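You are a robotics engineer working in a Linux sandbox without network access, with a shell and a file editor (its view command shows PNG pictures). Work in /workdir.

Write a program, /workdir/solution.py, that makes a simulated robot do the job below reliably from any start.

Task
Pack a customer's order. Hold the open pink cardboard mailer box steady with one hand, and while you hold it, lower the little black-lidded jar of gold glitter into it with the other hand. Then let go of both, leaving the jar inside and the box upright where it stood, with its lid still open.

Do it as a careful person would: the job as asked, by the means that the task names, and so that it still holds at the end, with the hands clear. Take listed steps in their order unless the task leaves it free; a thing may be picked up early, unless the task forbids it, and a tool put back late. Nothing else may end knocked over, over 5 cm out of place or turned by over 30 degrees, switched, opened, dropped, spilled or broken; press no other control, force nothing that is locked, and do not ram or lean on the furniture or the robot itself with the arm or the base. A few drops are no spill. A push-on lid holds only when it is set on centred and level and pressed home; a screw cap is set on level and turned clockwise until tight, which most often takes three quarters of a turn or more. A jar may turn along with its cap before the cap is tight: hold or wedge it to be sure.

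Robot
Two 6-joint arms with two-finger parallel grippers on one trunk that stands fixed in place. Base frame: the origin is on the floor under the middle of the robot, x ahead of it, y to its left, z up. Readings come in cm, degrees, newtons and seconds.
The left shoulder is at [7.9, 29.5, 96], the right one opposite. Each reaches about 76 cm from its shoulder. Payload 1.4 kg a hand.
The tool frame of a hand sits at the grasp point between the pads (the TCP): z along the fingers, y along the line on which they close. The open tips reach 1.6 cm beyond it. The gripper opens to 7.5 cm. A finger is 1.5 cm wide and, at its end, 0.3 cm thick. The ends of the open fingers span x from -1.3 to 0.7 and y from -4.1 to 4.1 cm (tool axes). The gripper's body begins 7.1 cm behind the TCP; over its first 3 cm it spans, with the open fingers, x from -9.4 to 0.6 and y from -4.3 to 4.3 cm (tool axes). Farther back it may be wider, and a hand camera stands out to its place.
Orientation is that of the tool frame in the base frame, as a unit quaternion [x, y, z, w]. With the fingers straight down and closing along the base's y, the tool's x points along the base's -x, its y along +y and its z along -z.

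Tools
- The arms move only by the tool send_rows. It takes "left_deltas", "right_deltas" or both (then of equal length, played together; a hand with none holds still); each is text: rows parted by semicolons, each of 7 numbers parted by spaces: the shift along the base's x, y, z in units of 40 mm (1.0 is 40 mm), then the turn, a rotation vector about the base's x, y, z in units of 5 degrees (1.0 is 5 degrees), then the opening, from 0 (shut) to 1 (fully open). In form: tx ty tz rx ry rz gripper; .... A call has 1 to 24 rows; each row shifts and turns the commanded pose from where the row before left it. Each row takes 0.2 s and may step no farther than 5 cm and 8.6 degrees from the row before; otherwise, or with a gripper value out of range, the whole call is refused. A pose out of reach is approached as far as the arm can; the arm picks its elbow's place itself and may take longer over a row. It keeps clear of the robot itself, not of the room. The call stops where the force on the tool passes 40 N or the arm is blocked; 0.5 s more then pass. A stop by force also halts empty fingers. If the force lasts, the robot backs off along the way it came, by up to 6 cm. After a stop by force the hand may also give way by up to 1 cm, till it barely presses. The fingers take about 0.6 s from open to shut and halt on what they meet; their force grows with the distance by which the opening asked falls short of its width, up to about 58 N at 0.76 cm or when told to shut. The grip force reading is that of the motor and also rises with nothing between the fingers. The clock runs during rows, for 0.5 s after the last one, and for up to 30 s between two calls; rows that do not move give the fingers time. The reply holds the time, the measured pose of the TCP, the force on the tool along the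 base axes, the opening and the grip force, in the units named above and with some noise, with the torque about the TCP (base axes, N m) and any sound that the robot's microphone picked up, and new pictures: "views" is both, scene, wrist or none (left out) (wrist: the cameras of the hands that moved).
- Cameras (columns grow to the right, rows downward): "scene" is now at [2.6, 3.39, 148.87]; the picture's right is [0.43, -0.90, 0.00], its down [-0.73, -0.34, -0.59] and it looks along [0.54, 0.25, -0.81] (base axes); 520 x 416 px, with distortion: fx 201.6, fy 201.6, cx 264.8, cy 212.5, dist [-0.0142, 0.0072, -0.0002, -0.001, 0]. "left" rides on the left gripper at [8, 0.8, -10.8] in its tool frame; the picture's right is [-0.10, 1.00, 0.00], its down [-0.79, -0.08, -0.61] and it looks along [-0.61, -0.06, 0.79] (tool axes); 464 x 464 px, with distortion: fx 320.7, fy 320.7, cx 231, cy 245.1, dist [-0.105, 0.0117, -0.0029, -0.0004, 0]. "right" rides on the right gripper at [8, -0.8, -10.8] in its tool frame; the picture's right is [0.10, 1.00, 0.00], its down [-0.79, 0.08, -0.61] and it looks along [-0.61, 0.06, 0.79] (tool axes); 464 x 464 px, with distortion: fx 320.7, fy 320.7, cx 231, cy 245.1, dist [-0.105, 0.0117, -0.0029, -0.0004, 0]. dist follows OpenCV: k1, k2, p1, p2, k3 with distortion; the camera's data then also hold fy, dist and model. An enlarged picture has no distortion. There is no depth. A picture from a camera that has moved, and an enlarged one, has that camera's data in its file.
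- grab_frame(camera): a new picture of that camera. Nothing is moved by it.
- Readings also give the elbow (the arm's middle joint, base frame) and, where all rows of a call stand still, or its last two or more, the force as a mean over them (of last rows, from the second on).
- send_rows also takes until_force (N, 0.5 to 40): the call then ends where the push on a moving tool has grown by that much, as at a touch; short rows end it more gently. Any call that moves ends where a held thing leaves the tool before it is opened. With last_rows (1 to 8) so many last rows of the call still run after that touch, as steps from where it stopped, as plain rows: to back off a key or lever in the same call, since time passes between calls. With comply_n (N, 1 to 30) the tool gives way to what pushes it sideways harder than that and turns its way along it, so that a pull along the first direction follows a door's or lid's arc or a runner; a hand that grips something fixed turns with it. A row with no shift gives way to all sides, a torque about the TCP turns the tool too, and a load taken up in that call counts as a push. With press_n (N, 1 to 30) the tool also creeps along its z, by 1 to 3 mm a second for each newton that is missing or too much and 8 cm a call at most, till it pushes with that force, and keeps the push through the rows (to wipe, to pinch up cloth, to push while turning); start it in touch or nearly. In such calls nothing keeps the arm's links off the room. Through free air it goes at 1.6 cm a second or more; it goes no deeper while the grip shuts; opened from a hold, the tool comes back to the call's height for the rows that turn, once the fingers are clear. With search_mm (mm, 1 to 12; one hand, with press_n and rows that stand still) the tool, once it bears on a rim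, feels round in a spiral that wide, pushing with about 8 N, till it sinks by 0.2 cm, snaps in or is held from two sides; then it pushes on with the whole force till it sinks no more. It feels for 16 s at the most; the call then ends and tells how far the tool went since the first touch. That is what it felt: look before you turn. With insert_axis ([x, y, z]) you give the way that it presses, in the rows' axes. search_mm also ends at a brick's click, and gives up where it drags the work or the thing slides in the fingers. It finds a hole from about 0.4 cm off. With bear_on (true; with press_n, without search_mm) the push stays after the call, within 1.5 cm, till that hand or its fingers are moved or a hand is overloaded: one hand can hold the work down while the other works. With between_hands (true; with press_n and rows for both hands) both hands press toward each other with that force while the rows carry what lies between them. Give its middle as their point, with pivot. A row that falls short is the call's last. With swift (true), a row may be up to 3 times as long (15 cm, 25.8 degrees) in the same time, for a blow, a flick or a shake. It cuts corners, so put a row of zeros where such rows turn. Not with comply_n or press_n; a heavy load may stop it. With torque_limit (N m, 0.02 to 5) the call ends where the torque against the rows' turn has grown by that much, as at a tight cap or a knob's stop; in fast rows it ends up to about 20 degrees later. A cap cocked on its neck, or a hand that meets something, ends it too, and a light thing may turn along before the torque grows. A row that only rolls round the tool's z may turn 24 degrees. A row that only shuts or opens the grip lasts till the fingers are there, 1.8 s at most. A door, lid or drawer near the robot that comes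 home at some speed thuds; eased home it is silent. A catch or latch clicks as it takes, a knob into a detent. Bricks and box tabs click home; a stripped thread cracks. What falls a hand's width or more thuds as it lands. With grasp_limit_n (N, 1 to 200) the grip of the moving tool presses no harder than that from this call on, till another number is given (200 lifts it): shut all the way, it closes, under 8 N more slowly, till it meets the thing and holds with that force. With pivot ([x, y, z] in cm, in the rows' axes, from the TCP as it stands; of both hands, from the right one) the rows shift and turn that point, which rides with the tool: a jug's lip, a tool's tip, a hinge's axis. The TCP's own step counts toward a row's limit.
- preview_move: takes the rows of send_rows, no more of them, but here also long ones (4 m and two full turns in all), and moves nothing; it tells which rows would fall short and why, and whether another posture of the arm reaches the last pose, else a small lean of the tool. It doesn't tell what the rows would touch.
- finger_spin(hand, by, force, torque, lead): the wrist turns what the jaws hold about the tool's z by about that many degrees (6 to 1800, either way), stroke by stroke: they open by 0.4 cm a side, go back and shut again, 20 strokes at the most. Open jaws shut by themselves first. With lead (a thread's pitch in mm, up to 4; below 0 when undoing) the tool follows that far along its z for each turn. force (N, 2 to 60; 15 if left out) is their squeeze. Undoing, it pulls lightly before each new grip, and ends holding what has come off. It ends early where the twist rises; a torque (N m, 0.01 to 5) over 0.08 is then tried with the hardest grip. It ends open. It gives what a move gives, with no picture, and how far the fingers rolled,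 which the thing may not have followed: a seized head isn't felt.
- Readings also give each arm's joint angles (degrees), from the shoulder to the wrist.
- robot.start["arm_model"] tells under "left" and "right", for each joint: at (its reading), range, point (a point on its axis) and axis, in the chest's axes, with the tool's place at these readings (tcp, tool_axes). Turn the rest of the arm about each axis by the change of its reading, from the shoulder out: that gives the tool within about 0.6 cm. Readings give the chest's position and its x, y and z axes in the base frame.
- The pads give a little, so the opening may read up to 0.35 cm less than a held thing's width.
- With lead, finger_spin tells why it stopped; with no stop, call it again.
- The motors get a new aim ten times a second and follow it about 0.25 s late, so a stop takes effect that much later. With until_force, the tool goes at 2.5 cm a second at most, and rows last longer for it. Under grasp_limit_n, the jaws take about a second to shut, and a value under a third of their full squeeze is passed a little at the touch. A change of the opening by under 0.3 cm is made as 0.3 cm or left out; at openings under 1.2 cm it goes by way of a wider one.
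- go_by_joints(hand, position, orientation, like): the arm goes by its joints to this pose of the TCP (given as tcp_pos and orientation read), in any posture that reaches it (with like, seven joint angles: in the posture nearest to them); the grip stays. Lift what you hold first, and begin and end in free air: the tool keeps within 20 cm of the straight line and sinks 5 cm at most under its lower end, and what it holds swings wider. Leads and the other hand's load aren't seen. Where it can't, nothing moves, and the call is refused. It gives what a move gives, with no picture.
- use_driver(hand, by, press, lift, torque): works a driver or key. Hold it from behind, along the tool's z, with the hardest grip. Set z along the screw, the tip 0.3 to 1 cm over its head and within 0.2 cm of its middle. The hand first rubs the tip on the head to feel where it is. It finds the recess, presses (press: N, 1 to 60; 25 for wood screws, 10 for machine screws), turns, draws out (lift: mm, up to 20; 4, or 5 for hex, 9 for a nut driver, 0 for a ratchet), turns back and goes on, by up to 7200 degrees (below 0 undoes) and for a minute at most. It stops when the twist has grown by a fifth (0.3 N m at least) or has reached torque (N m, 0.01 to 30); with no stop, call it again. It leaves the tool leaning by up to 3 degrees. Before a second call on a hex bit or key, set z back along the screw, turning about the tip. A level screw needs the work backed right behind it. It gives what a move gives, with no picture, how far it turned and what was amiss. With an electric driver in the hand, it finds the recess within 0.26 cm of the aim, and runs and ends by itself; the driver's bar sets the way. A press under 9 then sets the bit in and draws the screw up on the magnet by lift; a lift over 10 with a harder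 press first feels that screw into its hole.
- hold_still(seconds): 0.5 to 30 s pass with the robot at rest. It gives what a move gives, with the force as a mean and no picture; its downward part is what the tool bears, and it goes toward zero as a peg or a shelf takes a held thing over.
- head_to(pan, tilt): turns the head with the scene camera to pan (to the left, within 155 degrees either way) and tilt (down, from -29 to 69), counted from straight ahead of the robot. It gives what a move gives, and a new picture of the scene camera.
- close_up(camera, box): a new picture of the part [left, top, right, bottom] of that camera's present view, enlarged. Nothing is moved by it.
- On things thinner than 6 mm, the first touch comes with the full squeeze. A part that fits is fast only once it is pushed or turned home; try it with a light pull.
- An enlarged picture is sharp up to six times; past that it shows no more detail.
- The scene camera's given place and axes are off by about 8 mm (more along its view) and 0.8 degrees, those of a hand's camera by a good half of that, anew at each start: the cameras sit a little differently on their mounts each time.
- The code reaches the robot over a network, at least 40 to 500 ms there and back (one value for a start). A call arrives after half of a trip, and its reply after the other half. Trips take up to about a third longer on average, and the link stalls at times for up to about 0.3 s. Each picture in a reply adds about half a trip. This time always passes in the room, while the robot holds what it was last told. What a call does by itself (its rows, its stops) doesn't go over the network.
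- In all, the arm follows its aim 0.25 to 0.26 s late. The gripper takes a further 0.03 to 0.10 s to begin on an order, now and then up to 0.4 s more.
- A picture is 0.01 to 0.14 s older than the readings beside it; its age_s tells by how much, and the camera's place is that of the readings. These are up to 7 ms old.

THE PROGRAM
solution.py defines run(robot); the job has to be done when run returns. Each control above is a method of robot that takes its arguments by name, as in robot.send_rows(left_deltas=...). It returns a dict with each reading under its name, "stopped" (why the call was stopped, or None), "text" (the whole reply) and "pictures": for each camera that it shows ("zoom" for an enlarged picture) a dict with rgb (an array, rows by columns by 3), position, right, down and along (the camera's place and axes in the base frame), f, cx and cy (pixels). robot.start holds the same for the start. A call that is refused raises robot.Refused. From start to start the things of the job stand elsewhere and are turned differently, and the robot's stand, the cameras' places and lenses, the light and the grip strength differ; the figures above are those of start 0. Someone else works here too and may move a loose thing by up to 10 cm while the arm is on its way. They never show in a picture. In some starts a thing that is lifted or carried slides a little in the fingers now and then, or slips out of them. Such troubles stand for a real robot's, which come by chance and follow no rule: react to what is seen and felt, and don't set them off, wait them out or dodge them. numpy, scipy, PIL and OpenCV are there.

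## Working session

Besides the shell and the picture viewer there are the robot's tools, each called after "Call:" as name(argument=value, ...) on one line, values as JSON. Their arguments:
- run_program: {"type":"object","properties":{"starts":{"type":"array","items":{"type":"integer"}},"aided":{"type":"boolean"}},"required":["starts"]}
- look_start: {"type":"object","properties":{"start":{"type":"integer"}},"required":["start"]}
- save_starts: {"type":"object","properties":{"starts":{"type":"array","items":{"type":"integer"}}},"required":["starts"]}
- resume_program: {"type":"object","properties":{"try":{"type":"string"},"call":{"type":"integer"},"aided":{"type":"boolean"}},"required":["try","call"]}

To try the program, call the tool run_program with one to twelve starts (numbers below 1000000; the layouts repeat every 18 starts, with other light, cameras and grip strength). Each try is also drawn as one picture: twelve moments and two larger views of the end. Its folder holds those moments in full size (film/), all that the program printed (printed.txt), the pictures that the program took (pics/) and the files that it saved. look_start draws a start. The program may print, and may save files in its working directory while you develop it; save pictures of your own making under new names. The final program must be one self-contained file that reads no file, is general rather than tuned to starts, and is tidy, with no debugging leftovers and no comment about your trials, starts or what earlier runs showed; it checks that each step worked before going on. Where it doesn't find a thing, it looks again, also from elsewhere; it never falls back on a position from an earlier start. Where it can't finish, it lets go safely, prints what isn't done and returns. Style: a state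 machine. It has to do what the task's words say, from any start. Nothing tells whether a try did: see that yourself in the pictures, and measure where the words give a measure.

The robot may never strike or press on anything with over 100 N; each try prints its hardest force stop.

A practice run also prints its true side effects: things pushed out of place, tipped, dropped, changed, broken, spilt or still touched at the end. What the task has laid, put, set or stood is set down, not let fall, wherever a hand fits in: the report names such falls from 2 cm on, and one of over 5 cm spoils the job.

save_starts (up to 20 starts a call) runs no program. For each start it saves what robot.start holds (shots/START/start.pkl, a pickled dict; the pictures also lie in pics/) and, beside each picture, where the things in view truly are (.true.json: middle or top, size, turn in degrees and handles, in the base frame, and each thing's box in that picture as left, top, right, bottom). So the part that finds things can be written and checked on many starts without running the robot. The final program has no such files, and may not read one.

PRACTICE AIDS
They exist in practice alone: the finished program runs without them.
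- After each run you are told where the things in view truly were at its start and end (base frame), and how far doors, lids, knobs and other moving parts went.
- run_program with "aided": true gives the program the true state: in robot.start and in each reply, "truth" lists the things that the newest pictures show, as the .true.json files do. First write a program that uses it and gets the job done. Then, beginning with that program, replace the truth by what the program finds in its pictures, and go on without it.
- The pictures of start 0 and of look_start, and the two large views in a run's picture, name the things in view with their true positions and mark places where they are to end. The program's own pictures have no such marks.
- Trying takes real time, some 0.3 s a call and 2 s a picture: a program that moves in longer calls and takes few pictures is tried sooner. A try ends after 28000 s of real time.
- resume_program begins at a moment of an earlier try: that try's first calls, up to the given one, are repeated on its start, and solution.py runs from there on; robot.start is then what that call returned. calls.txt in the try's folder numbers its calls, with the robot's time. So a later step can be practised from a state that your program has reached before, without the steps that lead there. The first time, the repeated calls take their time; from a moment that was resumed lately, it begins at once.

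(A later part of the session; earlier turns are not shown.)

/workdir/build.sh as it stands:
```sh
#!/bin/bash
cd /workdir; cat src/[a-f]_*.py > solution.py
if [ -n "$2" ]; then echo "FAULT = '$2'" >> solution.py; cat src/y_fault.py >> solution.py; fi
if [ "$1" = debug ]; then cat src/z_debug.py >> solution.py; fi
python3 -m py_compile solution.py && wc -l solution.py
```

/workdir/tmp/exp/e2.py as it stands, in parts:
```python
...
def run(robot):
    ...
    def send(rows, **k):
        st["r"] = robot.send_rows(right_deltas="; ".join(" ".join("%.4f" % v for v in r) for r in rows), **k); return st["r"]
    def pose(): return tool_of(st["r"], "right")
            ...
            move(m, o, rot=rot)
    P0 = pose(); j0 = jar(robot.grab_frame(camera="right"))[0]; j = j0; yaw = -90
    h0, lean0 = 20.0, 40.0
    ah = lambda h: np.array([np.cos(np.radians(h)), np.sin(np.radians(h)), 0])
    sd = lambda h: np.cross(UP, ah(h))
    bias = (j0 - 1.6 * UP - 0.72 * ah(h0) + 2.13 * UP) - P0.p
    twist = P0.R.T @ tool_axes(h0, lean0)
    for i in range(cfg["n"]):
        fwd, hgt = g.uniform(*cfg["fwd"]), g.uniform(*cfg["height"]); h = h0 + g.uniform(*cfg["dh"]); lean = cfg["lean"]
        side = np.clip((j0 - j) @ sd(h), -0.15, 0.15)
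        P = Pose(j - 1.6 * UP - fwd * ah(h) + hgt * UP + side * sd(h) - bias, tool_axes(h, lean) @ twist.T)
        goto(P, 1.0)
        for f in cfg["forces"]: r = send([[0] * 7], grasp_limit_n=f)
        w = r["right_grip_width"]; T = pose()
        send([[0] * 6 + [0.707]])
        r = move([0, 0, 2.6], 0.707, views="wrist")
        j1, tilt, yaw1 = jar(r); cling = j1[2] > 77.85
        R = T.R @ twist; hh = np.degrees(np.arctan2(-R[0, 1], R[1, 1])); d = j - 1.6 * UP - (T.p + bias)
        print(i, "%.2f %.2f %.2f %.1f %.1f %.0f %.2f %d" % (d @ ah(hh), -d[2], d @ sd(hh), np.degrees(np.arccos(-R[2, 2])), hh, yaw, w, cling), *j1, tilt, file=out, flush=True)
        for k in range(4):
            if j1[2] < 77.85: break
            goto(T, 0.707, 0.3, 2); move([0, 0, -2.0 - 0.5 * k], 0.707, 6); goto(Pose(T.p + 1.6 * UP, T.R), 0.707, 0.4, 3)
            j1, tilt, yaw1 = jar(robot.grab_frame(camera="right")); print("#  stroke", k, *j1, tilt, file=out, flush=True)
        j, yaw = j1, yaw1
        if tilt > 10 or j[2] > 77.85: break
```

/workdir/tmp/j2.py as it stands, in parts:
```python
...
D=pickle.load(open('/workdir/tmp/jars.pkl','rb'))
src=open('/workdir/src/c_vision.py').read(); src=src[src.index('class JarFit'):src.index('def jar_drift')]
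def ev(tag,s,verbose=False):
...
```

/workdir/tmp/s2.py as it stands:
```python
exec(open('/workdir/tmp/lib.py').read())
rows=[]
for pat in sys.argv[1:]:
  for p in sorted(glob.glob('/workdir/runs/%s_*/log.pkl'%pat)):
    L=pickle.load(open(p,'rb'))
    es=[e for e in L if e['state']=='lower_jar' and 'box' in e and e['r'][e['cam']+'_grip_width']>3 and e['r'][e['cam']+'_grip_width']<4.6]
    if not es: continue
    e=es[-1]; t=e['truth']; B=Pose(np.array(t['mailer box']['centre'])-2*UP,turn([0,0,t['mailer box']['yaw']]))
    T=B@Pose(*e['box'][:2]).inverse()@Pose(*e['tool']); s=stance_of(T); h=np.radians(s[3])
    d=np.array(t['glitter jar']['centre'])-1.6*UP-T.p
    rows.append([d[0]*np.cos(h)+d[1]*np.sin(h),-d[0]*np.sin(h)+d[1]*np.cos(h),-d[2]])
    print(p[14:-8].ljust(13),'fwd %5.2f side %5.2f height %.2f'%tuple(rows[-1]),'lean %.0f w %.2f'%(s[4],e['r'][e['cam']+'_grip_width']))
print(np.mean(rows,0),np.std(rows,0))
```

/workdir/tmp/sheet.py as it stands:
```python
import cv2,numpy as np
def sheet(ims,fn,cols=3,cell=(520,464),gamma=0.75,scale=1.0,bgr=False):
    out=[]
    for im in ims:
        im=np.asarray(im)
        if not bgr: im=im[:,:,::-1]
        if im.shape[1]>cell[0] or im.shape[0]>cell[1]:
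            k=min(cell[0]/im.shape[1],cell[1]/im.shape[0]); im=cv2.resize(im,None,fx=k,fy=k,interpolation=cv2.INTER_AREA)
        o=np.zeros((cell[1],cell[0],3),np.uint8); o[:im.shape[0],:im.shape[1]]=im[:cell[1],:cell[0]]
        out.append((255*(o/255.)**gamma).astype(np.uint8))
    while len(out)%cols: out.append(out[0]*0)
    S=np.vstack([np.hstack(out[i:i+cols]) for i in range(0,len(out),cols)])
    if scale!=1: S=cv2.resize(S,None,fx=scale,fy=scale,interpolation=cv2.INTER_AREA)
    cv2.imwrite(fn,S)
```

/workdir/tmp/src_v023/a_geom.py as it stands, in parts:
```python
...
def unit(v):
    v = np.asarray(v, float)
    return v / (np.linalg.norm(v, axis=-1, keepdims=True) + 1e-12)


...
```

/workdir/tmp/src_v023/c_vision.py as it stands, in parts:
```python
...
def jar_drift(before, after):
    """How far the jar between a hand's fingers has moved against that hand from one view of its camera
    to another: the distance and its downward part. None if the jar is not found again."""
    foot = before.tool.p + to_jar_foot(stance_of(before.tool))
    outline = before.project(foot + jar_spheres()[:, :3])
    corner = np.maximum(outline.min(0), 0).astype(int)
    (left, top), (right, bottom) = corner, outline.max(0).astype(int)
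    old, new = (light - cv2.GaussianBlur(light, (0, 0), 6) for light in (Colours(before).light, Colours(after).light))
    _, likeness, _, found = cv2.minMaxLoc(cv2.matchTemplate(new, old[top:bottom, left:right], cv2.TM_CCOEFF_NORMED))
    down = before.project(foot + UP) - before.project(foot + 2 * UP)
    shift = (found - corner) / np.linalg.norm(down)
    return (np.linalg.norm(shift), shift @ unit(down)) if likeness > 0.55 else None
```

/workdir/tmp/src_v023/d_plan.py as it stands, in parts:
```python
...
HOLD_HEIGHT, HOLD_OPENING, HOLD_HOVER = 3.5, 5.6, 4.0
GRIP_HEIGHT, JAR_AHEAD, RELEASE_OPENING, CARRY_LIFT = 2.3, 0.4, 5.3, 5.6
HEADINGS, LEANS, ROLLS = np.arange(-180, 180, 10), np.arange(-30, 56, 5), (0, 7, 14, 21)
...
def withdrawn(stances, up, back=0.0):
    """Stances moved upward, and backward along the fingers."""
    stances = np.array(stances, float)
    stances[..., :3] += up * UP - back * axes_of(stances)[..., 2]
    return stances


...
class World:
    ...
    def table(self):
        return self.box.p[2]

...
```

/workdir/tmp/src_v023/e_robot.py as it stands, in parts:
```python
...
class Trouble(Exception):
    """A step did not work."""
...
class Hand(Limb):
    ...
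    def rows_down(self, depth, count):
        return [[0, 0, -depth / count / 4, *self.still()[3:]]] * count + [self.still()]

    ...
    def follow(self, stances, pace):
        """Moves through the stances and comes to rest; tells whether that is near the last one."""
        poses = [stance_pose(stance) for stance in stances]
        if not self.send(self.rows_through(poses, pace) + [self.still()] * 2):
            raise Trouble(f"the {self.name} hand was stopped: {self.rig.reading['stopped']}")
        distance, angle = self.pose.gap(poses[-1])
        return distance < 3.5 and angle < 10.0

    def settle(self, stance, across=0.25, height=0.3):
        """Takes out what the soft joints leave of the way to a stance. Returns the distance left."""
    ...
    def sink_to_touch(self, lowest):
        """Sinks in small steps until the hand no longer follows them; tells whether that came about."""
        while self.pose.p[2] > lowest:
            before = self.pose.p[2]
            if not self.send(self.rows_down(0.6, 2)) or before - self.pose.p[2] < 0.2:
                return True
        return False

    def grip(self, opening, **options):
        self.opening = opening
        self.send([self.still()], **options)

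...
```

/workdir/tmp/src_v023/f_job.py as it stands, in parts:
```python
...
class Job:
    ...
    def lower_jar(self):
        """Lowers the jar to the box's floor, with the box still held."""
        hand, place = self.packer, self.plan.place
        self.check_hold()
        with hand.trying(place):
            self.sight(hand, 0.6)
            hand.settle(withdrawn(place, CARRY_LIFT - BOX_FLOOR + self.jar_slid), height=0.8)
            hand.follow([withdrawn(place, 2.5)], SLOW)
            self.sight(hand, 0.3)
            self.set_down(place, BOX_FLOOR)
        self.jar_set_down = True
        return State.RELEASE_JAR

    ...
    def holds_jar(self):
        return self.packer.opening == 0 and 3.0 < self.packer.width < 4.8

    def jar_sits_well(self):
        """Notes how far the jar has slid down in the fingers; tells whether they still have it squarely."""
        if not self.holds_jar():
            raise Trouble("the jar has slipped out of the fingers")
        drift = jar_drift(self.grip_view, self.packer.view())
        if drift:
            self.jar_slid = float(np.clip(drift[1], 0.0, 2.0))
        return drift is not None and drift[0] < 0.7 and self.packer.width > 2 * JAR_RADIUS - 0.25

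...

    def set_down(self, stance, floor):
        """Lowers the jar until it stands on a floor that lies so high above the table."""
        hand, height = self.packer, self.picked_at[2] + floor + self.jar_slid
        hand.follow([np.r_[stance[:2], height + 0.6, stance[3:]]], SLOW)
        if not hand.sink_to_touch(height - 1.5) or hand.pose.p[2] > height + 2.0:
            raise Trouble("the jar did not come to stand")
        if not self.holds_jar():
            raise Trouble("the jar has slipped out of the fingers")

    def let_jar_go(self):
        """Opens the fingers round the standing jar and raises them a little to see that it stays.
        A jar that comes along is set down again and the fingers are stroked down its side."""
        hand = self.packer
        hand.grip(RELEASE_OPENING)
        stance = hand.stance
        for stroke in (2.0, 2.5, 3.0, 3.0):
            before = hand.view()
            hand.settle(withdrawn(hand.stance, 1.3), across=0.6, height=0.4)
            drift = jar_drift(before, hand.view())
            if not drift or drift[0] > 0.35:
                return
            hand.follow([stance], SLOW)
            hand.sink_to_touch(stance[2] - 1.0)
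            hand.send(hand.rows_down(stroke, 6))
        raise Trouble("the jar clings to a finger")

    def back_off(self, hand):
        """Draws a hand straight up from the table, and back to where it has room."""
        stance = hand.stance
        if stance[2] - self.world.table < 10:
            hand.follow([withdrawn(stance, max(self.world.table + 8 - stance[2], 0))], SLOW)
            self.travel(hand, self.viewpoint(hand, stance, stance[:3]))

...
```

```bash
cd /workdir && grep -n "PICK_JAR" -A32 runs/023_start169/trace.txt | cut -c1-230 | head -60; cat tmp/show.py; cat tmp/lib.py
```

```text
34:PICK_JAR 37s truth box [56.6, 11.7, 78.0] -10.0/0 jar [59.0, -8.0, 77.6]/0
35-  route gap 2.9 to [ 58.36 -11.42  84.26  60.    45.     0.  ]
36-  #21 40.7s r n=7 d=[  2.69 -12.16  -6.68] r=[  1.6   1.  -15.7]  -> [ 58.26 -10.03  84.46] w=7.50 g=0 F=[-5. -0.  1.] 
37-  jar True [59.51 -9.44 75.53] from [59.62 -9.24 75.83] sh 1.00 dk 1.21 g 0.54 db 0.13
38-  #23 43.0s r n=6 d=[ 0.86  1.62 -2.55] r=[-0.1  0.4 -0.2]  -> [58.81 -8.51 81.61] w=7.50 g=0 F=[-5. -2.  1.] 
39-  #24 44.3s r n=3 d=[0.31 0.1  0.3 ] r=[-0.2 -0.6 -0.4]  -> [59.13 -8.42 81.74] w=7.50 g=0 F=[-3.  0.  0.] 
40-  jar True [59.48 -9.23 75.84] from [59.51 -9.44 75.83] sh 1.00 dk 1.00 g 0.54 db 0.12
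41-  #26 46.9s r n=7 d=[-0.04  0.22 -3.82] r=[-0.4 -0.2 -0.3]  -> [59.54 -8.03 78.38] w=7.50 g=0 F=[6. 0. 1.] 
42-  #27 48.1s r n=3 d=[-0.45 -0.17 -0.46] r=[-0.1  0.8  0.2]  -> [59.22 -8.19 78.  ] w=7.50 g=0 F=[1. 0. 1.] 
43-  #28 51.9s r n=1 d=[0. 0. 0.] r=[0. 0. 0.] {'grasp_limit_n': 7.5} -> [59.01 -8.31 77.67] w=4.11 g=7 F=[ 1. -1.  1.] 
44-  #29 52.8s r n=1 d=[0. 0. 0.] r=[0. 0. 0.] {'grasp_limit_n': 20} -> [59.01 -8.32 77.67] w=4.08 g=16 F=[-1. -1.  1.] 
45-LIFT_JAR 53s truth box [56.6, 11.7, 78.0] -10.0/0 jar [59.0, -8.0, 77.6]/0
46-  #31 55.4s r n=6 d=[0.  0.  5.6] r=[0. 0. 0.]  -> [58.53 -8.4  81.84] w=4.01 g=17 F=[ 2. -1. -2.] 
47-  drift [ 7.81 -7.81] truth box [56.6, 11.7, 78.0] -10.0/0 jar [58.5, -8.1, 78.7]/3
48-PUT_JAR_BACK 55s truth box [56.6, 11.7, 78.0] -10.0/0 jar [58.5, -8.1, 78.7]/3
49-  #33 57.7s r n=7 d=[ 0.48  0.08 -3.57] r=[ 0.5 -1.4 -0.1]  -> [59.54 -8.04 80.63] w=4.01 g=17 F=[-4. -2.  3.] 
50-  #34 59.0s r n=3 d=[ 0.   0.  -0.6] r=[0. 0. 0.]  -> [59.88 -7.89 80.58] w=4.01 g=17 F=[-5. -2.  4.] 
51-  TROUBLE the jar did not come to stand
52-RECOVER 59s truth box [56.6, 11.7, 78.0] -11.0/0 jar [60.1, -7.5, 77.7]/4
53-  #36 62.2s r n=4 d=[0.   0.   2.68] r=[0. 0. 0.]  -> [59.44 -8.   80.71] w=4.01 g=18 F=[ 0.  1. -2.] 
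54-  route gap 4.8 to [59.19 -9.7  83.49 59.73 44.76 -0.06]
55-  #37 63.7s r n=4 d=[-0.43 -0.32  2.56] r=[-0.5  0.9 -0.1]  -> [58.4  -8.46 82.63] w=4.01 g=17 F=[ 0.  0. -2.] 
56-  #38 65.9s r n=8 d=[ 0.61  0.14 -4.36] r=[ 0.3 -1.4  0.1]  -> [59.67 -8.15 80.65] w=4.01 g=18 F=[-1. -1.  2.] 
57-  #39 67.2s r n=3 d=[ 0.   0.  -0.6] r=[0. 0. 0.]  -> [59.94 -8.1  80.62] w=4.01 g=17 F=[ 1. -0.  4.] 
58-  #40 68.4s r n=3 d=[ 0.   0.  -0.6] r=[0. 0. 0.]  -> [60.24 -7.92 80.57] w=4.01 g=17 F=[-2. -0.  5.] 
59-  #41 69.5s r n=1 d=[0. 0. 0.] r=[0. 0. 0.]  -> [60.06 -8.   80.09] w=5.32 g=0 F=[0. 0. 2.] 
60-  #43 71.2s r n=4 d=[0.  0.  1.3] r=[0. 0. 0.]  -> [59.6  -8.08 79.87] w=5.32 g=0 F=[ 3. -0. -1.] 
61-  #44 72.7s r n=4 d=[0.46 0.08 1.52] r=[ 0.4 -1.2 -0.1]  -> [59.43 -8.23 79.93] w=5.32 g=0 F=[-1.  1. -3.] 
62-  #45 74.3s r n=5 d=[0.63 0.23 1.46] r=[ 0.6 -2.  -0. ]  -> [60.14 -8.08 81.44] w=5.32 g=0 F=[ 2.  1. -3.] 
63-  drift None truth box [56.6, 11.7, 78.0] -11.0/0 jar [60.2, -7.4, 77.6]/0
64-  #47 76.2s r n=5 d=[0.   0.   2.18] r=[0. 0. 0.]  -> [60.24 -8.02 83.62] w=5.32 g=0 F=[-2. -1. -2.] 
65-  route gap 2.9 to [ 59.15 -11.32  87.7   59.71  47.05  -2.06]
66-  #48 77.8s r n=4 d=[-1.27 -1.92  3.86] r=[-0.   0.4  0.1]  -> [59.43 -9.8  88.13] w=5.32 g=0 F=[ 5.  2. -1.] 
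--
106:PICK_JAR 126s truth box [56.6, 11.7, 78.0] -11.0/0 jar [60.2, -7.4, 77.6]/0
107-  route gap 2.8 to [ 59.62 -10.81  84.23  60.    45.     0.  ]
108-  #74 130.0s r n=9 d=[  3.57 -11.47  -7.1 ] r=[  1.3   1.6 -15.3]  -> [59.43 -9.17 84.56] w=7.50 g=0 F=[1. 0. 3.] 
109-  jar True [60.89 -8.78 75.46] from [60.88 -8.63 75.81] sh 1.00 dk 1.24 g 0.59 db 0.13
110-  #76 132.6s r n=7 d=[ 0.87  1.61 -2.68] r=[-0.4  0.7 -0.7]  -> [59.87 -7.7  81.49] w=7.50 g=0 F=[-6. -2.  0.] 
111-  #77 133.9s r n=3 d=[0.43 0.14 0.39] r=[ 0.3 -0.9 -0.1]  -> [60.24 -7.56 81.78] w=7.50 g=0 F=[-4. -2.  1.] 
112-  jar True [60.93 -8.74 75.81] from [60.89 -8.78 75.81] sh 0.97 dk 0.98 g 0.56 db 0.11
113-  #79 136.5s r n=7 d=[ 0.1   0.04 -3.9 ] r=[ 0.2 -0.1  0.2]  -> [60.8  -7.41 78.45] w=7.50 g=0 F=[-1. -0.  1.] 
114-  #80 137.8s r n=3 d=[-0.46 -0.11 -0.57] r=[-0.1  0.7  0.2]  -> [60.32 -7.54 77.67] w=7.50 g=0 F=[0. 1. 1.] 
115-  #81 141.6s r n=1 d=[0. 0. 0.] r=[0. 0. 0.] {'grasp_limit_n': 7.5} -> [60.17 -7.53 77.37] w=4.13 g=8 F=[-5. -0.  1.] 
116-  #82 142.9s r n=1 d=[0. 0. 0.] r=[0. 0. 0.] {'grasp_limit_n': 20} -> [60.17 -7.51 77.37] w=4.10 g=16 F=[-5. -1.  1.] 
117-LIFT_JAR 143s truth box [56.7, 11.6, 78.1] -11.0/1 jar [60.1, -7.3, 77.6]/0
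118-  #84 145.0s r n=6 d=[0.  0.  5.6] r=[0. 0. 0.]  -> [59.71 -7.72 81.38] w=4.10 g=16 F=[-0.  1. -3.] 
119-  drift [0. 0.] truth box [56.7, 11.6, 78.1] -10.0/1 jar [59.6, -7.5, 81.5]/2
120-CARRY_JAR 145s truth box [56.7, 11.6, 78.1] -10.0/1 jar [59.6, -7.5, 81.5]/2
121-  route gap 1.4 to [57.63  7.01 83.19 60.   45.    0.  ]
122-  #86 149.8s r n=14 d=[-2.47 16.29  1.59] r=[ 0.4 -1.9 -0. ]  -> [57.56  8.38 84.59] w=4.10 g=16 F=[-7. -4.  0.] 
123-  drift [0. 0.] truth box [56.7, 11.6, 78.1] -10.0/1 jar [57.4, 8.6, 84.6]/1
124-LOWER_JAR 150s truth box [56.7, 11.6, 78.1] -10.0/1 jar [57.4, 8.6, 84.6]/1
125-  fit l True ov 0.98 ed 70 db 0.28 d [-0.16  0.17 -0.14] [ 0.6  1.  -0.2] bias [ 0.31 -1.12  0.4 ] [ 0.1 -2.  -0.4] cam [-0.14  0.03  0.35] 0.89 at [4.73 7.51 3.56]
126-  fit r True ov 0.99 ed 74 db 0.03 d [ 0.11 -0.14 -0.35] [0.1 1.2 0.6] bias [ 0.39 -1.57  0.22] [ 0.2 -1.   1.7] cam [-0.42  0.4   0.5 ] 0.84 at [ 1.22 -3.4   8.62]
127-  #90 152.1s r n=4 d=[-0.43  0.34 -0.75] r=[-0.3  0.2  0.1]  -> [57.17  8.91 83.8 ] w=4.10 g=16 F=[-5. -3. -0.] 
128-  #91 154.0s r n=6 d=[-0.04 -0.19 -2.71] r=[-0.1 -0.2 -0.4]  -> [56.95  8.66 81.16] w=4.10 g=15 F=[ 1. -0.  1.] 
129-  fit r True ov 0.98 ed 122 db 0.02 d [-0.11  0.08  0.1 ] [-0.2 -0.2 -0.1] bias [ 0.5  -1.71 -0.13] [-1.  -0.5  2.1] cam [-0.42  0.4   0.5 ] 0.84 at [ 0.44 -3.13  5.29]
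130-  #93 156.2s r n=6 d=[ 0.28 -0.02 -2.59] r=[ 0.   0.1 -0.2]  -> [57.04  8.7  78.34] w=4.10 g=15 F=[-5. -2.  2.] 
131-  #94 157.4s r n=3 d=[ 0.   0.  -0.6] r=[0. 0. 0.]  -> [57.27  8.84 78.1 ] w=4.10 g=15 F=[-8. -5.  1.] 
exec(open('/workdir/tmp/lib.py').read())
run=glob.glob('/workdir/runs/%s*'%sys.argv[1])[0]; L=pickle.load(open(run+'/log.pkl','rb'))
lo,hi=(int(sys.argv[2]),int(sys.argv[3])) if len(sys.argv)>3 else (0,999); sc=float(sys.argv[4]) if len(sys.argv)>4 else .7
ims=[]
for e in L:
    if not lo<=e['n']<=hi: continue
    v=View(e['pic']); im=v.rgb.copy()
    if 'pose' in e: v.pose=Pose(*e['pose'])
    if 'box' in e: draw_box(v,Pose(*e['box'][:2]),e['box'][2],im=im)
    for foot,good in e.get('jars',[]):
        a=np.radians(np.arange(0,360,12))
        for z in (0,3.5):
            for q in v.project(foot+np.c_[2.1*np.cos(a),2.1*np.sin(a),a*0+z]):
                if abs(q).max()<5000: cv2.circle(im,tuple(np.round(q).astype(int)),1,(0,255,255) if good else (255,0,0),-1)
    cv2.putText(im,'%d %s %s'%(e['n'],e['state'],e['cam']),(4,16),0,.55,(255,255,0),2); ims.append(im)
sheet(ims,'/workdir/tmp/a.png',cols=min(len(ims),int(2.9/sc+.5)),cell=(464,464),scale=sc); print(len(ims))
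import sys,pickle,json,time,glob,os
sys.path.insert(0,'/workdir/tmp')
for _f in sorted(glob.glob('/workdir/src/[a-f]_*.py')): exec(compile(open(_f).read(),_f,'exec'))
from sheet import sheet
np.set_printoptions(precision=2,suppress=True,linewidth=200)
LAY=json.load(open('/workdir/tmp/layouts.json'))
def shot(s): return pickle.load(open(f'/workdir/shots/{s}/start.pkl','rb'))
def trueB(s): x,y,yaw=LAY[s%18][:3]; return Pose([x,y,76],turn([0,0,yaw]))
def draw_box(v,B,lid=115,col=(0,255,0),im=None):
    im=v.rgb.copy() if im is None else im
    for q in v.project(B.apply(box_edge_points(lid)[0])):
        if abs(q).max()<5000: cv2.circle(im,tuple(np.round(q).astype(int)),1,col,-1)
    return im
```

```bash
cd /workdir && python3 tmp/s2.py 020 021 023 2>&1 | tail -36
```

```text
020_start113  fwd  0.32 side -0.04 height 1.88 lean 45 w 4.07
020_start114  fwd  0.45 side -0.05 height 2.17 lean 44 w 4.01
020_start115  fwd  0.39 side  0.05 height 2.01 lean 45 w 4.03
020_start116  fwd  0.47 side -0.01 height 1.77 lean 45 w 4.10
020_start117  fwd  0.69 side  0.00 height 1.99 lean 41 w 4.03
020_start118  fwd  0.49 side  0.03 height 2.20 lean 44 w 4.03
020_start119  fwd  0.36 side  0.10 height 2.24 lean 45 w 4.00
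020_start120  fwd  0.21 side  0.04 height 1.86 lean 40 w 4.03
020_start121  fwd  0.49 side  0.00 height 2.51 lean 40 w 4.03
020_start122  fwd  0.54 side  0.08 height 1.86 lean 44 w 4.06
020_start123  fwd  0.71 side -0.09 height 2.13 lean 36 w 4.11
020_start124  fwd  0.45 side  0.01 height 2.20 lean 40 w 4.02
021_start115  fwd  0.26 side  0.07 height 2.31 lean 46 w 4.00
021_start125  fwd  0.38 side  0.01 height 2.16 lean 35 w 4.10
021_start126  fwd  0.67 side  0.02 height 1.82 lean 40 w 4.07
021_start127  fwd  0.52 side -0.04 height 1.82 lean 40 w 4.11
021_start128  fwd  0.97 side -0.19 height 2.23 lean 31 w 4.05
021_start129  fwd  0.60 side -0.02 height 2.05 lean 39 w 4.06
021_start130  fwd  0.53 side -0.01 height 2.15 lean 39 w 4.09
021_start131  fwd  0.33 side -0.02 height 1.76 lean 45 w 4.04
021_start132  fwd  0.62 side  0.01 height 2.09 lean 45 w 4.07
021_start133  fwd  0.50 side  0.06 height 2.07 lean 44 w 4.03
021_start134  fwd  0.47 side  0.04 height 1.78 lean 45 w 4.09
021_start135  fwd  0.76 side  0.03 height 2.01 lean 41 w 4.03
023_start129  fwd  0.63 side  0.10 height 2.03 lean 39 w 4.09
023_start136  fwd  0.70 side  0.06 height 2.11 lean 40 w 4.03
023_start147  fwd  0.36 side  0.01 height 2.38 lean 40 w 4.03
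023_start154  fwd  0.78 side  0.13 height 2.13 lean 40 w 4.03
023_start165  fwd  0.62 side -0.04 height 2.06 lean 40 w 4.11
023_start169  fwd  0.59 side  0.09 height 1.79 lean 45 w 4.10
023_start172  fwd  0.51 side  0.09 height 2.09 lean 45 w 3.98
023_start183  fwd  0.45 side -0.01 height 2.31 lean 40 w 4.05
[0.53 0.02 2.06] [0.16 0.06 0.19]
```

```bash
cd /workdir && python3 tmp/show.py 023_start169 30 32 1.0
```

```text
2
```

View /workdir/tmp/a.png

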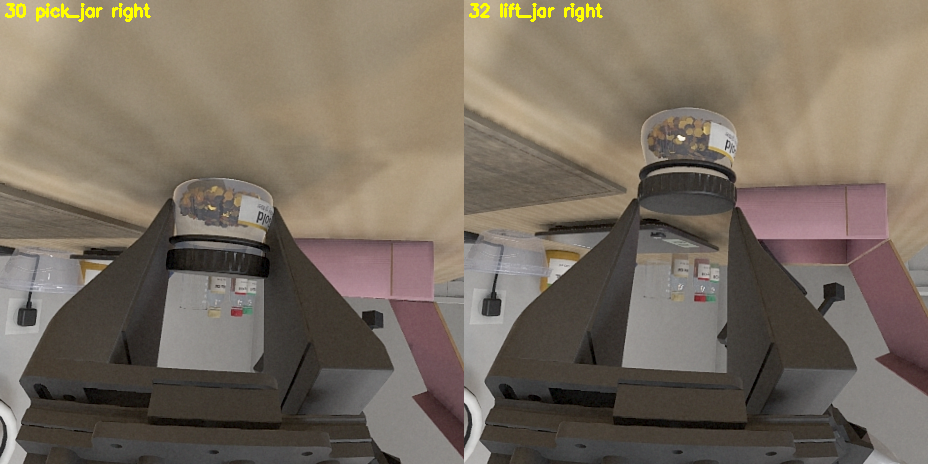

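```bash
cd /workdir && sed -i 's/h = h0 + g.uniform(\*cfg\["dh"\])/h = yaw + 108.5 + g.uniform(*cfg["dh"])/; s/side = np.clip((j0 - j) @ sd(h), -0.15, 0.15)/side = np.clip((j0 - j) @ sd(h), -0.3, 0.3)/' tmp/exp/e2.py && sed -i 's/        j, yaw = j1, yaw1/        j, yaw = j1, (yaw1 + 105) % 30 - 105/' tmp/exp/e2.py && echo '{"seed":2,"n":110,"fwd":[0.35,0.85],"height":[2.0,3.0],"dh":[-3,3],"lean":40,"forces":[20]}' > tmp/exp/cfg.json && cat src/a_geom.py tmp/exp/e2.py > solution.py
```

```text
(no output)
```

Call:
resume_program(try="023_start136", call=27, aided=true)

```text
start 136: the program ran to its end; ended at 1189 s after 700 calls; force stops 0; side effects: mailer is still touched; picture: runs/026_start136/film.png
truly, at the start (base frame, cm): mailer box middle [46.4, 9.8, 78.0], turned -68.0 degrees; glitter jar middle [54.0, -8.0, 77.6], turned -90.0 degrees; mailer lid middle [43.4, 17.3, 85.9], turned to 115.0 degrees (shut 0.0, open 115.0); lid middle [54.0, -8.0, 79.1], turned -90.0 degrees
truly, at the end (base frame, cm): mailer box middle [46.7, 10.9, 78.0], turned -75.0 degrees; glitter jar middle [55.2, -7.7, 77.6], turned -63.0 degrees; lid middle [55.2, -7.7, 79.1], turned -63.0 degrees; kitchen scale tare button middle [67.4, 10.5, 77.9], slid to -0.0 (shut 0.0, open 0.2); mailer lid middle [44.6, 18.7, 85.9], turned to 115.0 degrees (shut 0.0, open 115.0); kitchen scale middle [76.0, 16.0, 76.9], turned -90.0 degrees; plastic spoon middle [76.3, -21.9, 80.5], turned -137.0 degrees; mixing tub middle [76.0, -25.0, 79.9], turned -76.0 degrees; blue pouch zip middle [76.7, -35.9, 76.8], turned to -0.0 degrees (shut 0.0, open 70.0); vanilla oil bottle middle [79.0, 36.0, 80.6], turned -81.0 degrees; work towel middle [82.8,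 -30.0, 76.3], its own corners [[63.8, 0.1, 76.3], [63.8, -59.9, 76.3], [101.9, -60.0, 76.3], [101.8, 0.0, 76.3]], 100% lying open; lid middle [79.0, 36.0, 84.9], turned -81.0 degrees; pigment pouch middle [73.9, -39.0, 76.8], turned -42.0 degrees; cherry oil bottle middle [78.0, 44.0, 80.6], turned -89.0 degrees; lid middle [78.0, 44.0, 84.9], turned -89.0 degrees; spare mixing tub middle [98.5, 12.0, 79.4], turned -82.0 degrees
truly, parts that move: mailer lid turns from 0 (shut) to 115 (open) degrees: 115 at the start, 115 to 115 on the way, 115 at the end; blue pouch zip turns from 0 (shut) to 70 (open) degrees: -0 at the start, -0 to -0 on the way, -0 at the end; kitchen scale tare button slides from 0 (shut) to 2 (open) mm: -0 at the start, -0 to -0 on the way, -0 at the end
```

```bash
cd /workdir && grep -c . runs/026_start136/scan.txt; grep -A2 -E "^[0-9]+ ([-0-9.]+ ){7}1 " runs/026_start136/scan.txt | grep -E "stroke| 1 5" ; grep -v "#" runs/026_start136/scan.txt | awk '{printf "%.2f f%.2f r%.0f %s\n",$3,$2,$6-$7,($9==1?"CLING":"")}' | sort -n | paste - - - - - | column -t -s$'\t'
```

```text
112
73 0.70 2.15 -0.25 39.3 33.3 -76 4.03 1 53.7 -9.0 78.5 2
#  stroke 0 54.9 -8.2 77.6 0
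95 0.61 2.24 -0.06 39.8 6.8 -103 4.03 1 54.1 -9.1 78.5 2
#  stroke 0 55.4 -8.3 77.6 0bash: column: command not found
```

```bash
cd /workdir && grep -v "#" runs/026_start136/scan.txt | awk '{printf "%.2f f%.2f r%.0f %s\n",$3,$2,$6-$7,($9==1?"CLING":"")}' | sort -n | paste - - - - - - 
```

```text
1.78 f0.82 r109 	1.80 f0.44 r111 	1.80 f0.70 r106 	1.81 f0.98 r110 	1.84 f0.93 r111 	1.85 f0.77 r107 
1.86 f0.56 r110 	1.88 f0.73 r111 	1.88 f0.88 r107 	1.89 f0.54 r107 	1.91 f0.64 r108 	1.93 f0.86 r106 
1.94 f0.29 r110 	1.95 f0.57 r107 	1.95 f0.65 r108 	1.95 f0.95 r109 	1.98 f0.55 r110 	1.98 f0.79 r107 
1.99 f0.66 r110 	2.01 f0.62 r110 	2.02 f0.67 r111 	2.03 f0.82 r112 	2.04 f0.77 r106 	2.05 f0.65 r110 
2.06 f0.78 r111 	2.07 f0.37 r106 	2.09 f0.25 r111 	2.09 f0.62 r110 	2.14 f0.58 r111 	2.14 f0.74 r108 
2.15 f0.36 r110 	2.15 f0.43 r108 	2.15 f0.70 r109 CLING	2.19 f0.83 r106 	2.22 f0.62 r105 	2.23 f0.55 r108 
2.24 f0.61 r110 CLING	2.25 f0.79 r111 	2.25 f0.82 r110 	2.25 f0.95 r110 	2.26 f0.40 r108 	2.26 f0.55 r107 
2.27 f0.52 r106 	2.27 f0.62 r106 	2.28 f0.75 r107 	2.28 f1.07 r108 	2.29 f0.62 r110 	2.30 f0.53 r110 
2.32 f0.32 r105 	2.32 f0.38 r110 	2.32 f0.69 r107 	2.33 f0.38 r109 	2.33 f0.53 r108 	2.34 f0.15 r107 
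2.35 f0.49 r106 	2.35 f0.84 r108 	2.38 f0.61 r109 	2.39 f0.20 r108 	2.39 f0.58 r112 	2.39 f0.70 r106 
2.39 f0.77 r109 	2.40 f0.37 r110 	2.40 f0.41 r108 	2.40 f0.60 r108 	2.40 f0.82 r110 	2.41 f0.83 r108 
2.42 f0.46 r108 	2.44 f0.15 r106 	2.44 f0.80 r107 	2.44 f1.03 r110 	2.45 f0.69 r108 	2.46 f0.43 r111 
2.47 f0.99 r106 	2.48 f0.27 r107 	2.48 f0.68 r111 	2.49 f0.48 r107 	2.50 f0.83 r107 	2.51 f0.84 r106 
2.52 f0.30 r110 	2.55 f0.29 r106 	2.55 f0.73 r107 	2.57 f0.93 r110 	2.58 f0.90 r106 	2.59 f0.63 r106 
2.59 f0.81 r110 	2.62 f0.47 r111 	2.63 f0.51 r106 	2.66 f0.85 r110 	2.67 f0.69 r109 	2.68 f0.76 r107 
2.71 f0.43 r110 	2.73 f0.44 r110 	2.73 f0.68 r109 	2.77 f0.72 r107 	2.77 f0.77 r106 	2.78 f0.36 r106 
2.82 f0.24 r110 	2.82 f0.49 r106 	2.83 f0.47 r110 	2.84 f0.47 r108 	2.84 f0.90 r110 	2.90 f0.65 r112 
2.91 f0.70 r111 	2.91 f0.83 r112 	2.92 f0.52 r107 	2.93 f0.44 r106 	3.01 f0.39 r109 	3.01 f0.59 r111 
3.05 f0.07 r109 	3.16 f0.75 r108 				
```

```bash
cd /workdir && python3 - <<'EOF'
import re
def sub(path, old, new):
    s = open(path).read(); assert s.count(old) == 1, (path, old, s.count(old)); open(path, 'w').write(s.replace(old, new))
sub('src/d_plan.py', "GRIP_HEIGHT, JAR_AHEAD, RELEASE_OPENING, CARRY_LIFT = 2.3, 0.4, 5.3, 5.6",
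    "GRIP_HEIGHT, JAR_AHEAD, RELEASE_OPENING = 2.7, 0.4, 5.3\nCARRY_LIFT, CLEAR_LIFT, LONGEST_SLIDE = 5.6, 3.7, 3.2")
sub('src/c_vision.py', """    return (np.linalg.norm(shift), shift @ unit(down)) if likeness > 0.55 else None""",
"""    distance, sunk = np.linalg.norm(shift), shift @ unit(down)
    return (distance, max(sunk, 0.0)) if likeness > 0.55 and distance < min(sunk + 1.0, LONGEST_SLIDE) else None""")
sub('src/f_job.py', """        if drift:
            self.jar_slid = float(np.clip(drift[1], 0.0, 2.0))
""", """        self.jar_slid = drift[1] if drift else LONGEST_SLIDE / 2
""")
sub('src/f_job.py', "hand.follow([withdrawn(place, 2.5)], SLOW)", "hand.follow([withdrawn(place, 2.5 + self.jar_slid)], SLOW)")
s = open('src/f_job.py').read()
a, b = s.index("    def set_down(self"), s.index("    def back_off(self")
s = s[:a] + '''    def set_down(self, stance, floor):
        """Lowers the jar until it stands on a floor that lies so high above the table."""
        hand, height = self.packer, self.picked_at[2] + floor
        hand.follow([np.r_[stance[:2], height + self.jar_slid + 0.6, stance[3:]]], SLOW)
        touched = hand.sink_to_touch(height - 1.5)
        if not self.holds_jar() or hand.pose.p[2] > height + self.jar_slid + 2.0:
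            self.jar_sits_well()
        if not touched or hand.pose.p[2] > height + self.jar_slid + 2.0:
            raise Trouble("the jar did not come to stand")

    def let_jar_go(self):
        """Opens the fingers round the standing jar, and shuts them above it to feel that it has stayed.
        A jar that has come along is set down again, and the open fingers are stroked down its side."""
        hand, stance = self.packer, self.packer.stance
        for stroke in (0.0, 2.0, 2.5, 3.0):
            hand.grip(RELEASE_OPENING)
            if stroke:
                hand.send(hand.rows_down(stroke, 6))
            hand.settle(withdrawn(stance, CLEAR_LIFT), across=0.6)
            hand.grip(0)
            if not self.holds_jar():
                hand.opening = RELEASE_OPENING
                return
            print("The jar has clung to a finger and is set down again.")
            hand.follow([withdrawn(stance, 0.6)], SLOW)
            hand.sink_to_touch(stance[2] - 1.5)
        raise Trouble("the jar clings to a finger")

''' + s[b:]
open('src/f_job.py', 'w').write(s)
EOF
./build.sh debug && cat tmp/p3.py && python3 tmp/p3.py 2>&1 | tail -22
```

```text
1448 solution.py
exec(open('/workdir/tmp/lib.py').read())
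d0=shot(0); L={h:Limb(Arm(d0['arm_model'][h],chest_of(d0))) for h in ('left','right')}
PARK={'left':np.array([26,44,100,20,10.,0]),'right':np.array([26,-44,100,-20,10.,0])}
def describe(W,P,H,K):
    held=H.body(P.hold,1.0); pl=K.body(P.place,RELEASE_OPENING,True); hi=K.body(withdrawn(P.place,CARRY_LIFT),RELEASE_OPENING,True)
    g=[W.gap(H.body(P.hold,HOLD_OPENING))[0],W.gap(K.body(P.pick,7.5),held,False)[0],W.gap(pl,None,False)[0],min(pl.room_to(held)[0],hi.room_to(held)[0])*1.5+.4]
    return 'c%.2f H%s P%s K%s gaps%s'%(P.cost,np.r_[W.box.local(P.hold[:3])[:2],P.hold[3:]].round(1),np.r_[W.box.local(P.place[:3])[:2],P.place[3:]].round(1),P.pick[3],np.array(g).round(1))
def routes(W,P,h,k):
    H,K=L[h],L[k]; parked=K.body(PARK[k],7.5); held=H.body(P.hold,1.)
    v=viewpoint(W,H,P.hold,P.hold[:3],HOLD_OPENING,parked); g=[plan_route(W,H,PARK[h],v,HOLD_OPENING,parked)[1],plan_route(W,H,v,withdrawn(P.hold,HOLD_HOVER),HOLD_OPENING,parked)[1]]
    v=viewpoint(W,K,withdrawn(P.place,2),W.box.p+2*UP,7.5,held); v2=viewpoint(W,K,P.pick,P.pick[:3],7.5,held)
    g+=[plan_route(W,K,PARK[k],v,7.5,held)[1],plan_route(W,K,v,v2,7.5,held)[1],plan_route(W,K,withdrawn(P.pick,CARRY_LIFT),withdrawn(P.place,CARRY_LIFT-BOX_FLOOR),4.2,held,True)[1]]
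    return np.array(g).round(1)
if __name__=='__main__':
  for s in range(18):
    W=World(trueB(s),115,np.r_[LAY[s][3:],76.]); t=time.time()
    P=plan_job(W,L['left'],L['right']); t1=time.time()-t; t=time.time()
    print(s,P and describe(W,P,L['left'],L['right']),P and routes(W,P,'left','right'),'%.1f %.1f'%(t1,time.time()-t),flush=True)
    t=time.time(); Q=plan_job(W,L['right'],L['left'],bound=P.cost if P else 3)
    if Q: print('   swapped',describe(W,Q,L['right'],L['left']),routes(W,Q,'right','left'),'%.1f'%(time.time()-t))
0 c0.23 H[ 0.9 -7.9  8.  30.   0. ] P[  0.   4. 100.  40.   0.] K100.0 gaps[2.5 3.7 1.3 3.4] [5.2 3.2 3.7 3.2 1.7] 3.1 0.3
1 c0.23 H[ -0.9  -7.9 -35.   35.    0. ] P[-0.  4. 50. 40.  0.] K90.0 gaps[2.5 2.8 1.3 3.5] [5.1 3.1 3.4 4.2 2.5] 2.8 0.4
2 c0.69 H[  4.8  -7.3 -68.   50.   -0. ] P[-1.   2.6 90.  35.   0. ] K90.0 gaps[1.2 5.  1.2 1.8] [4.1 2.8 2.2 2.8 1.2] 10.2 1.7
3 c0.84 H[   4.7    7.6 -101.    40.    14. ] P[ 0. -4. 30. 45.  0.] K30.0 gaps[1.2 2.4 1.1 2.8] [3.  2.6 3.5 4.2 1.7] 2.2 0.2
4 c0.45 H[  5.3   3.6 -69.   50.    0. ] P[  0.  -4. 100.  40.   0.] K90.0 gaps[1.6 3.7 0.9 2.6] [4.7 3.3 2.2 2.5 1.7] 1.0 0.7
5 c0.23 H[ 0.9 -7.9 -9.  25.   0. ] P[ 0.  4. 80. 45.  0.] K90.0 gaps[2.5 2.4 1.3 4.2] [5.2 3.  3.9 2.6 1.9] 2.8 0.3
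6 c0.41 H[  0.9  -7.9 -24.   25.    0. ] P[ 0.   3.3 60.  50.   0. ] K60.0 gaps[2.5 1.1 1.1 4.2] [5.3 3.  1.8 3.  2.1] 1.2 0.8
7 c0.63 H[  4.8   7.5 -55.   40.    0. ] P[ 0. -4. 70. 45.  0.] K70.0 gaps[1.4 2.4 0.8 4.5] [3.8 2.8 4.3 4.3 1.7] 0.3 0.2
8 c0.44 H[  5.3   3.6 -64.   50.    0. ] P[ -0.  -4. 110.  45.   0.] K90.0 gaps[1.6 2.4 1.  3. ] [4.7 3.3 1.6 2.6 1.1] 0.9 1.7
9 c0.39 H[  5.3   3.6 -99.   50.    0. ] P[-0. -4. 80. 45.  0.] K80.0 gaps[1.6 2.4 1.2 2.6] [4.7 3.3 3.8 4.3 1.7] 4.0 0.1
10 c0.83 H[   4.7    7.6 -113.    40.    14. ] P[ 0. -4. 20. 45.  0.] K20.0 gaps[1.2 2.4 1.2 2.7] [4.1 2.6 2.6 3.6 2. ] 5.4 0.3
11 c0.78 H[  5.3  -4.8 -50.   55.   -0. ] P[-0.   2.6 60.  40.   0. ] K60.0 gaps[0.6 3.7 1.  1.9] [2.8 3.4 3.4 3.7 1.3] 4.0 0.8
12 c0.40 H[ -2.7   7.9   6.  -20.    0. ] P[  0.  -4. 100.  40.   0.] K100.0 gaps[0.9 3.3 1.3 3.8] [2.2 2.2 3.  3.8 1.7] 4.1 1.2
13 c0.20 H[ 0.9 -7.9 -9.  30.   0. ] P[ 0.  4. 80. 40.  0.] K80.0 gaps[2.5 3.7 1.4 3.5] [5.2 3.2 4.  3.9 1.7] 2.0 0.1
14 c0.44 H[ 1.8 -7.9  6.  15.   0. ] P[-0.   3.3 70.  45.   0. ] K70.0 gaps[2.5 2.4 0.9 2.2] [6.  2.3 4.4 4.3 1.7] 1.2 0.6
15 c0.77 H[  4.8  -7.3 -55.   50.   -0. ] P[ 2.   3.3 80.  30.   0. ] K80.0 gaps[1.2 4.2 0.9 1.8] [3.7 2.8 3.8 3.8 1.1] 5.9 0.9
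16 c0.48 H[  4.9   7.3 -78.   45.    0. ] P[-0. -4. 60. 40.  0.] K60.0 gaps[1.4 3.7 1.3 3.5] [3.3 2.8 4.1 4.2 1.7] 1.4 0.3
17 c0.47 H[  4.9   7.3 -65.   45.    0. ] P[-0.  -4.6 70.  35.   0. ] K70.0 gaps[1.4 5.  1.3 3.6] [4.  2.8 4.  4.4 1.7] 2.1 0.3
```

```bash
cd /workdir && ./build.sh debug && sed -i 's/RELEASE_OPENING = 2.7, 0.4, 5.3/RELEASE_OPENING = 2.3, 0.4, 5.3/; s/LONGEST_SLIDE = 5.6, 3.7, 3.2/LONGEST_SLIDE = 5.6, 4.1, 3.2/' solution.py && grep -n "RELEASE_OPENING = 2" solution.py
```

```text
1448 solution.py
514:GRIP_HEIGHT, JAR_AHEAD, RELEASE_OPENING = 2.3, 0.4, 5.3
```

Call:
run_program(starts=[136,154,169], aided=true)

```text
start 136: the program ran to its end; ended at 114 s after 60 calls; force stops 0; side effects: none; picture: runs/027_start136/film.png
truly, at the start (base frame, cm): mailer box middle [46.4, 9.8, 78.0], turned -68.0 degrees; glitter jar middle [54.0, -8.0, 77.6], turned -90.0 degrees; mailer lid middle [43.4, 17.3, 85.9], turned to 115.0 degrees (shut 0.0, open 115.0); lid middle [54.0, -8.0, 79.1], turned -90.0 degrees
truly, at the end (base frame, cm): mailer box middle [46.6, 10.0, 78.0], turned -69.0 degrees; glitter jar middle [43.2, 9.1, 78.0], turned -90.0 degrees; mailer lid middle [43.6, 17.5, 85.9], turned to 114.5 degrees (shut 0.0, open 115.0)
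truly, parts that move: mailer lid turns from 0 (shut) to 115 (open) degrees: 115 at the start, 114.5 to 115 on the way, 114.5 at the end; kitchen scale tare button slides from 0 (shut) to 2 (open) mm: -0 at the start, -0 to -0 on the way, -0 at the end; blue pouch zip turns from 0 (shut) to 70 (open) degrees: -0 at the start, -0 to -0 on the way, -0 at the end
Done: the jar is in the box, which stands open where it stood.

start 154: the program ran to its end; ended at 114 s after 60 calls; force stops 0; side effects: none; picture: runs/027_start154/film.png
truly, at the start (base frame, cm): mailer box middle [46.4, 9.8, 78.0], turned -68.0 degrees; glitter jar middle [54.0, -8.0, 77.6], turned -90.0 degrees; mailer lid middle [43.4, 17.3, 85.9], turned to 115.0 degrees (shut 0.0, open 115.0); lid middle [54.0, -8.0, 79.1], turned -90.0 degrees; kitchen scale tare button middle [67.4, 10.5, 77.9], slid to -0.0 (shut 0.0, open 0.2)
truly, at the end (base frame, cm): mailer box middle [46.5, 10.0, 78.0], turned -70.0 degrees; glitter jar middle [43.0, 9.0, 78.0], turned -87.0 degrees; mailer lid middle [43.7, 17.5, 85.9], turned to 114.1 degrees (shut 0.0, open 115.0)
truly, parts that move: mailer lid turns from 0 (shut) to 115 (open) degrees: 115 at the start, 114.1 to 115 on the way, 114.1 at the end; kitchen scale tare button slides from 0 (shut) to 2 (open) mm: -0 at the start, -0 to -0 on the way, -0 at the end; blue pouch zip turns from 0 (shut) to 70 (open) degrees: -0 at the start, -0 to -0 on the way, -0 at the end
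Done: the jar is in the box, which stands open where it stood.

start 169: the program ran to its end; ended at 115 s after 67 calls; force stops 0; side effects: none; picture: runs/027_start169/film.png
truly, at the start (base frame, cm): mailer box middle [56.5, 11.5, 78.0], turned -10.0 degrees; glitter jar middle [59.0, -8.0, 77.6], turned -90.0 degrees; mailer lid middle [48.5, 12.9, 85.9], turned to 115.0 degrees (shut 0.0, open 115.0); lid middle [59.0, -8.0, 79.1], turned -90.0 degrees
truly, at the end (base frame, cm): mailer box middle [56.4, 12.0, 78.0], turned -11.0 degrees; glitter jar middle [55.7, 8.8, 78.0], turned -90.0 degrees; mailer lid middle [48.5, 13.5, 85.9], turned to 114.4 degrees (shut 0.0, open 115.0)
truly, parts that move: mailer lid turns from 0 (shut) to 115 (open) degrees: 115 at the start, 114.4 to 115 on the way, 114.4 at the end; kitchen scale tare button slides from 0 (shut) to 2 (open) mm: -0 at the start, -0 to -0 on the way, -0 at the end; blue pouch zip turns from 0 (shut) to 70 (open) degrees: -0 at the start, -0 to -0 on the way, -0 at the end
Done: the jar is in the box, which stands open where it stood.
```

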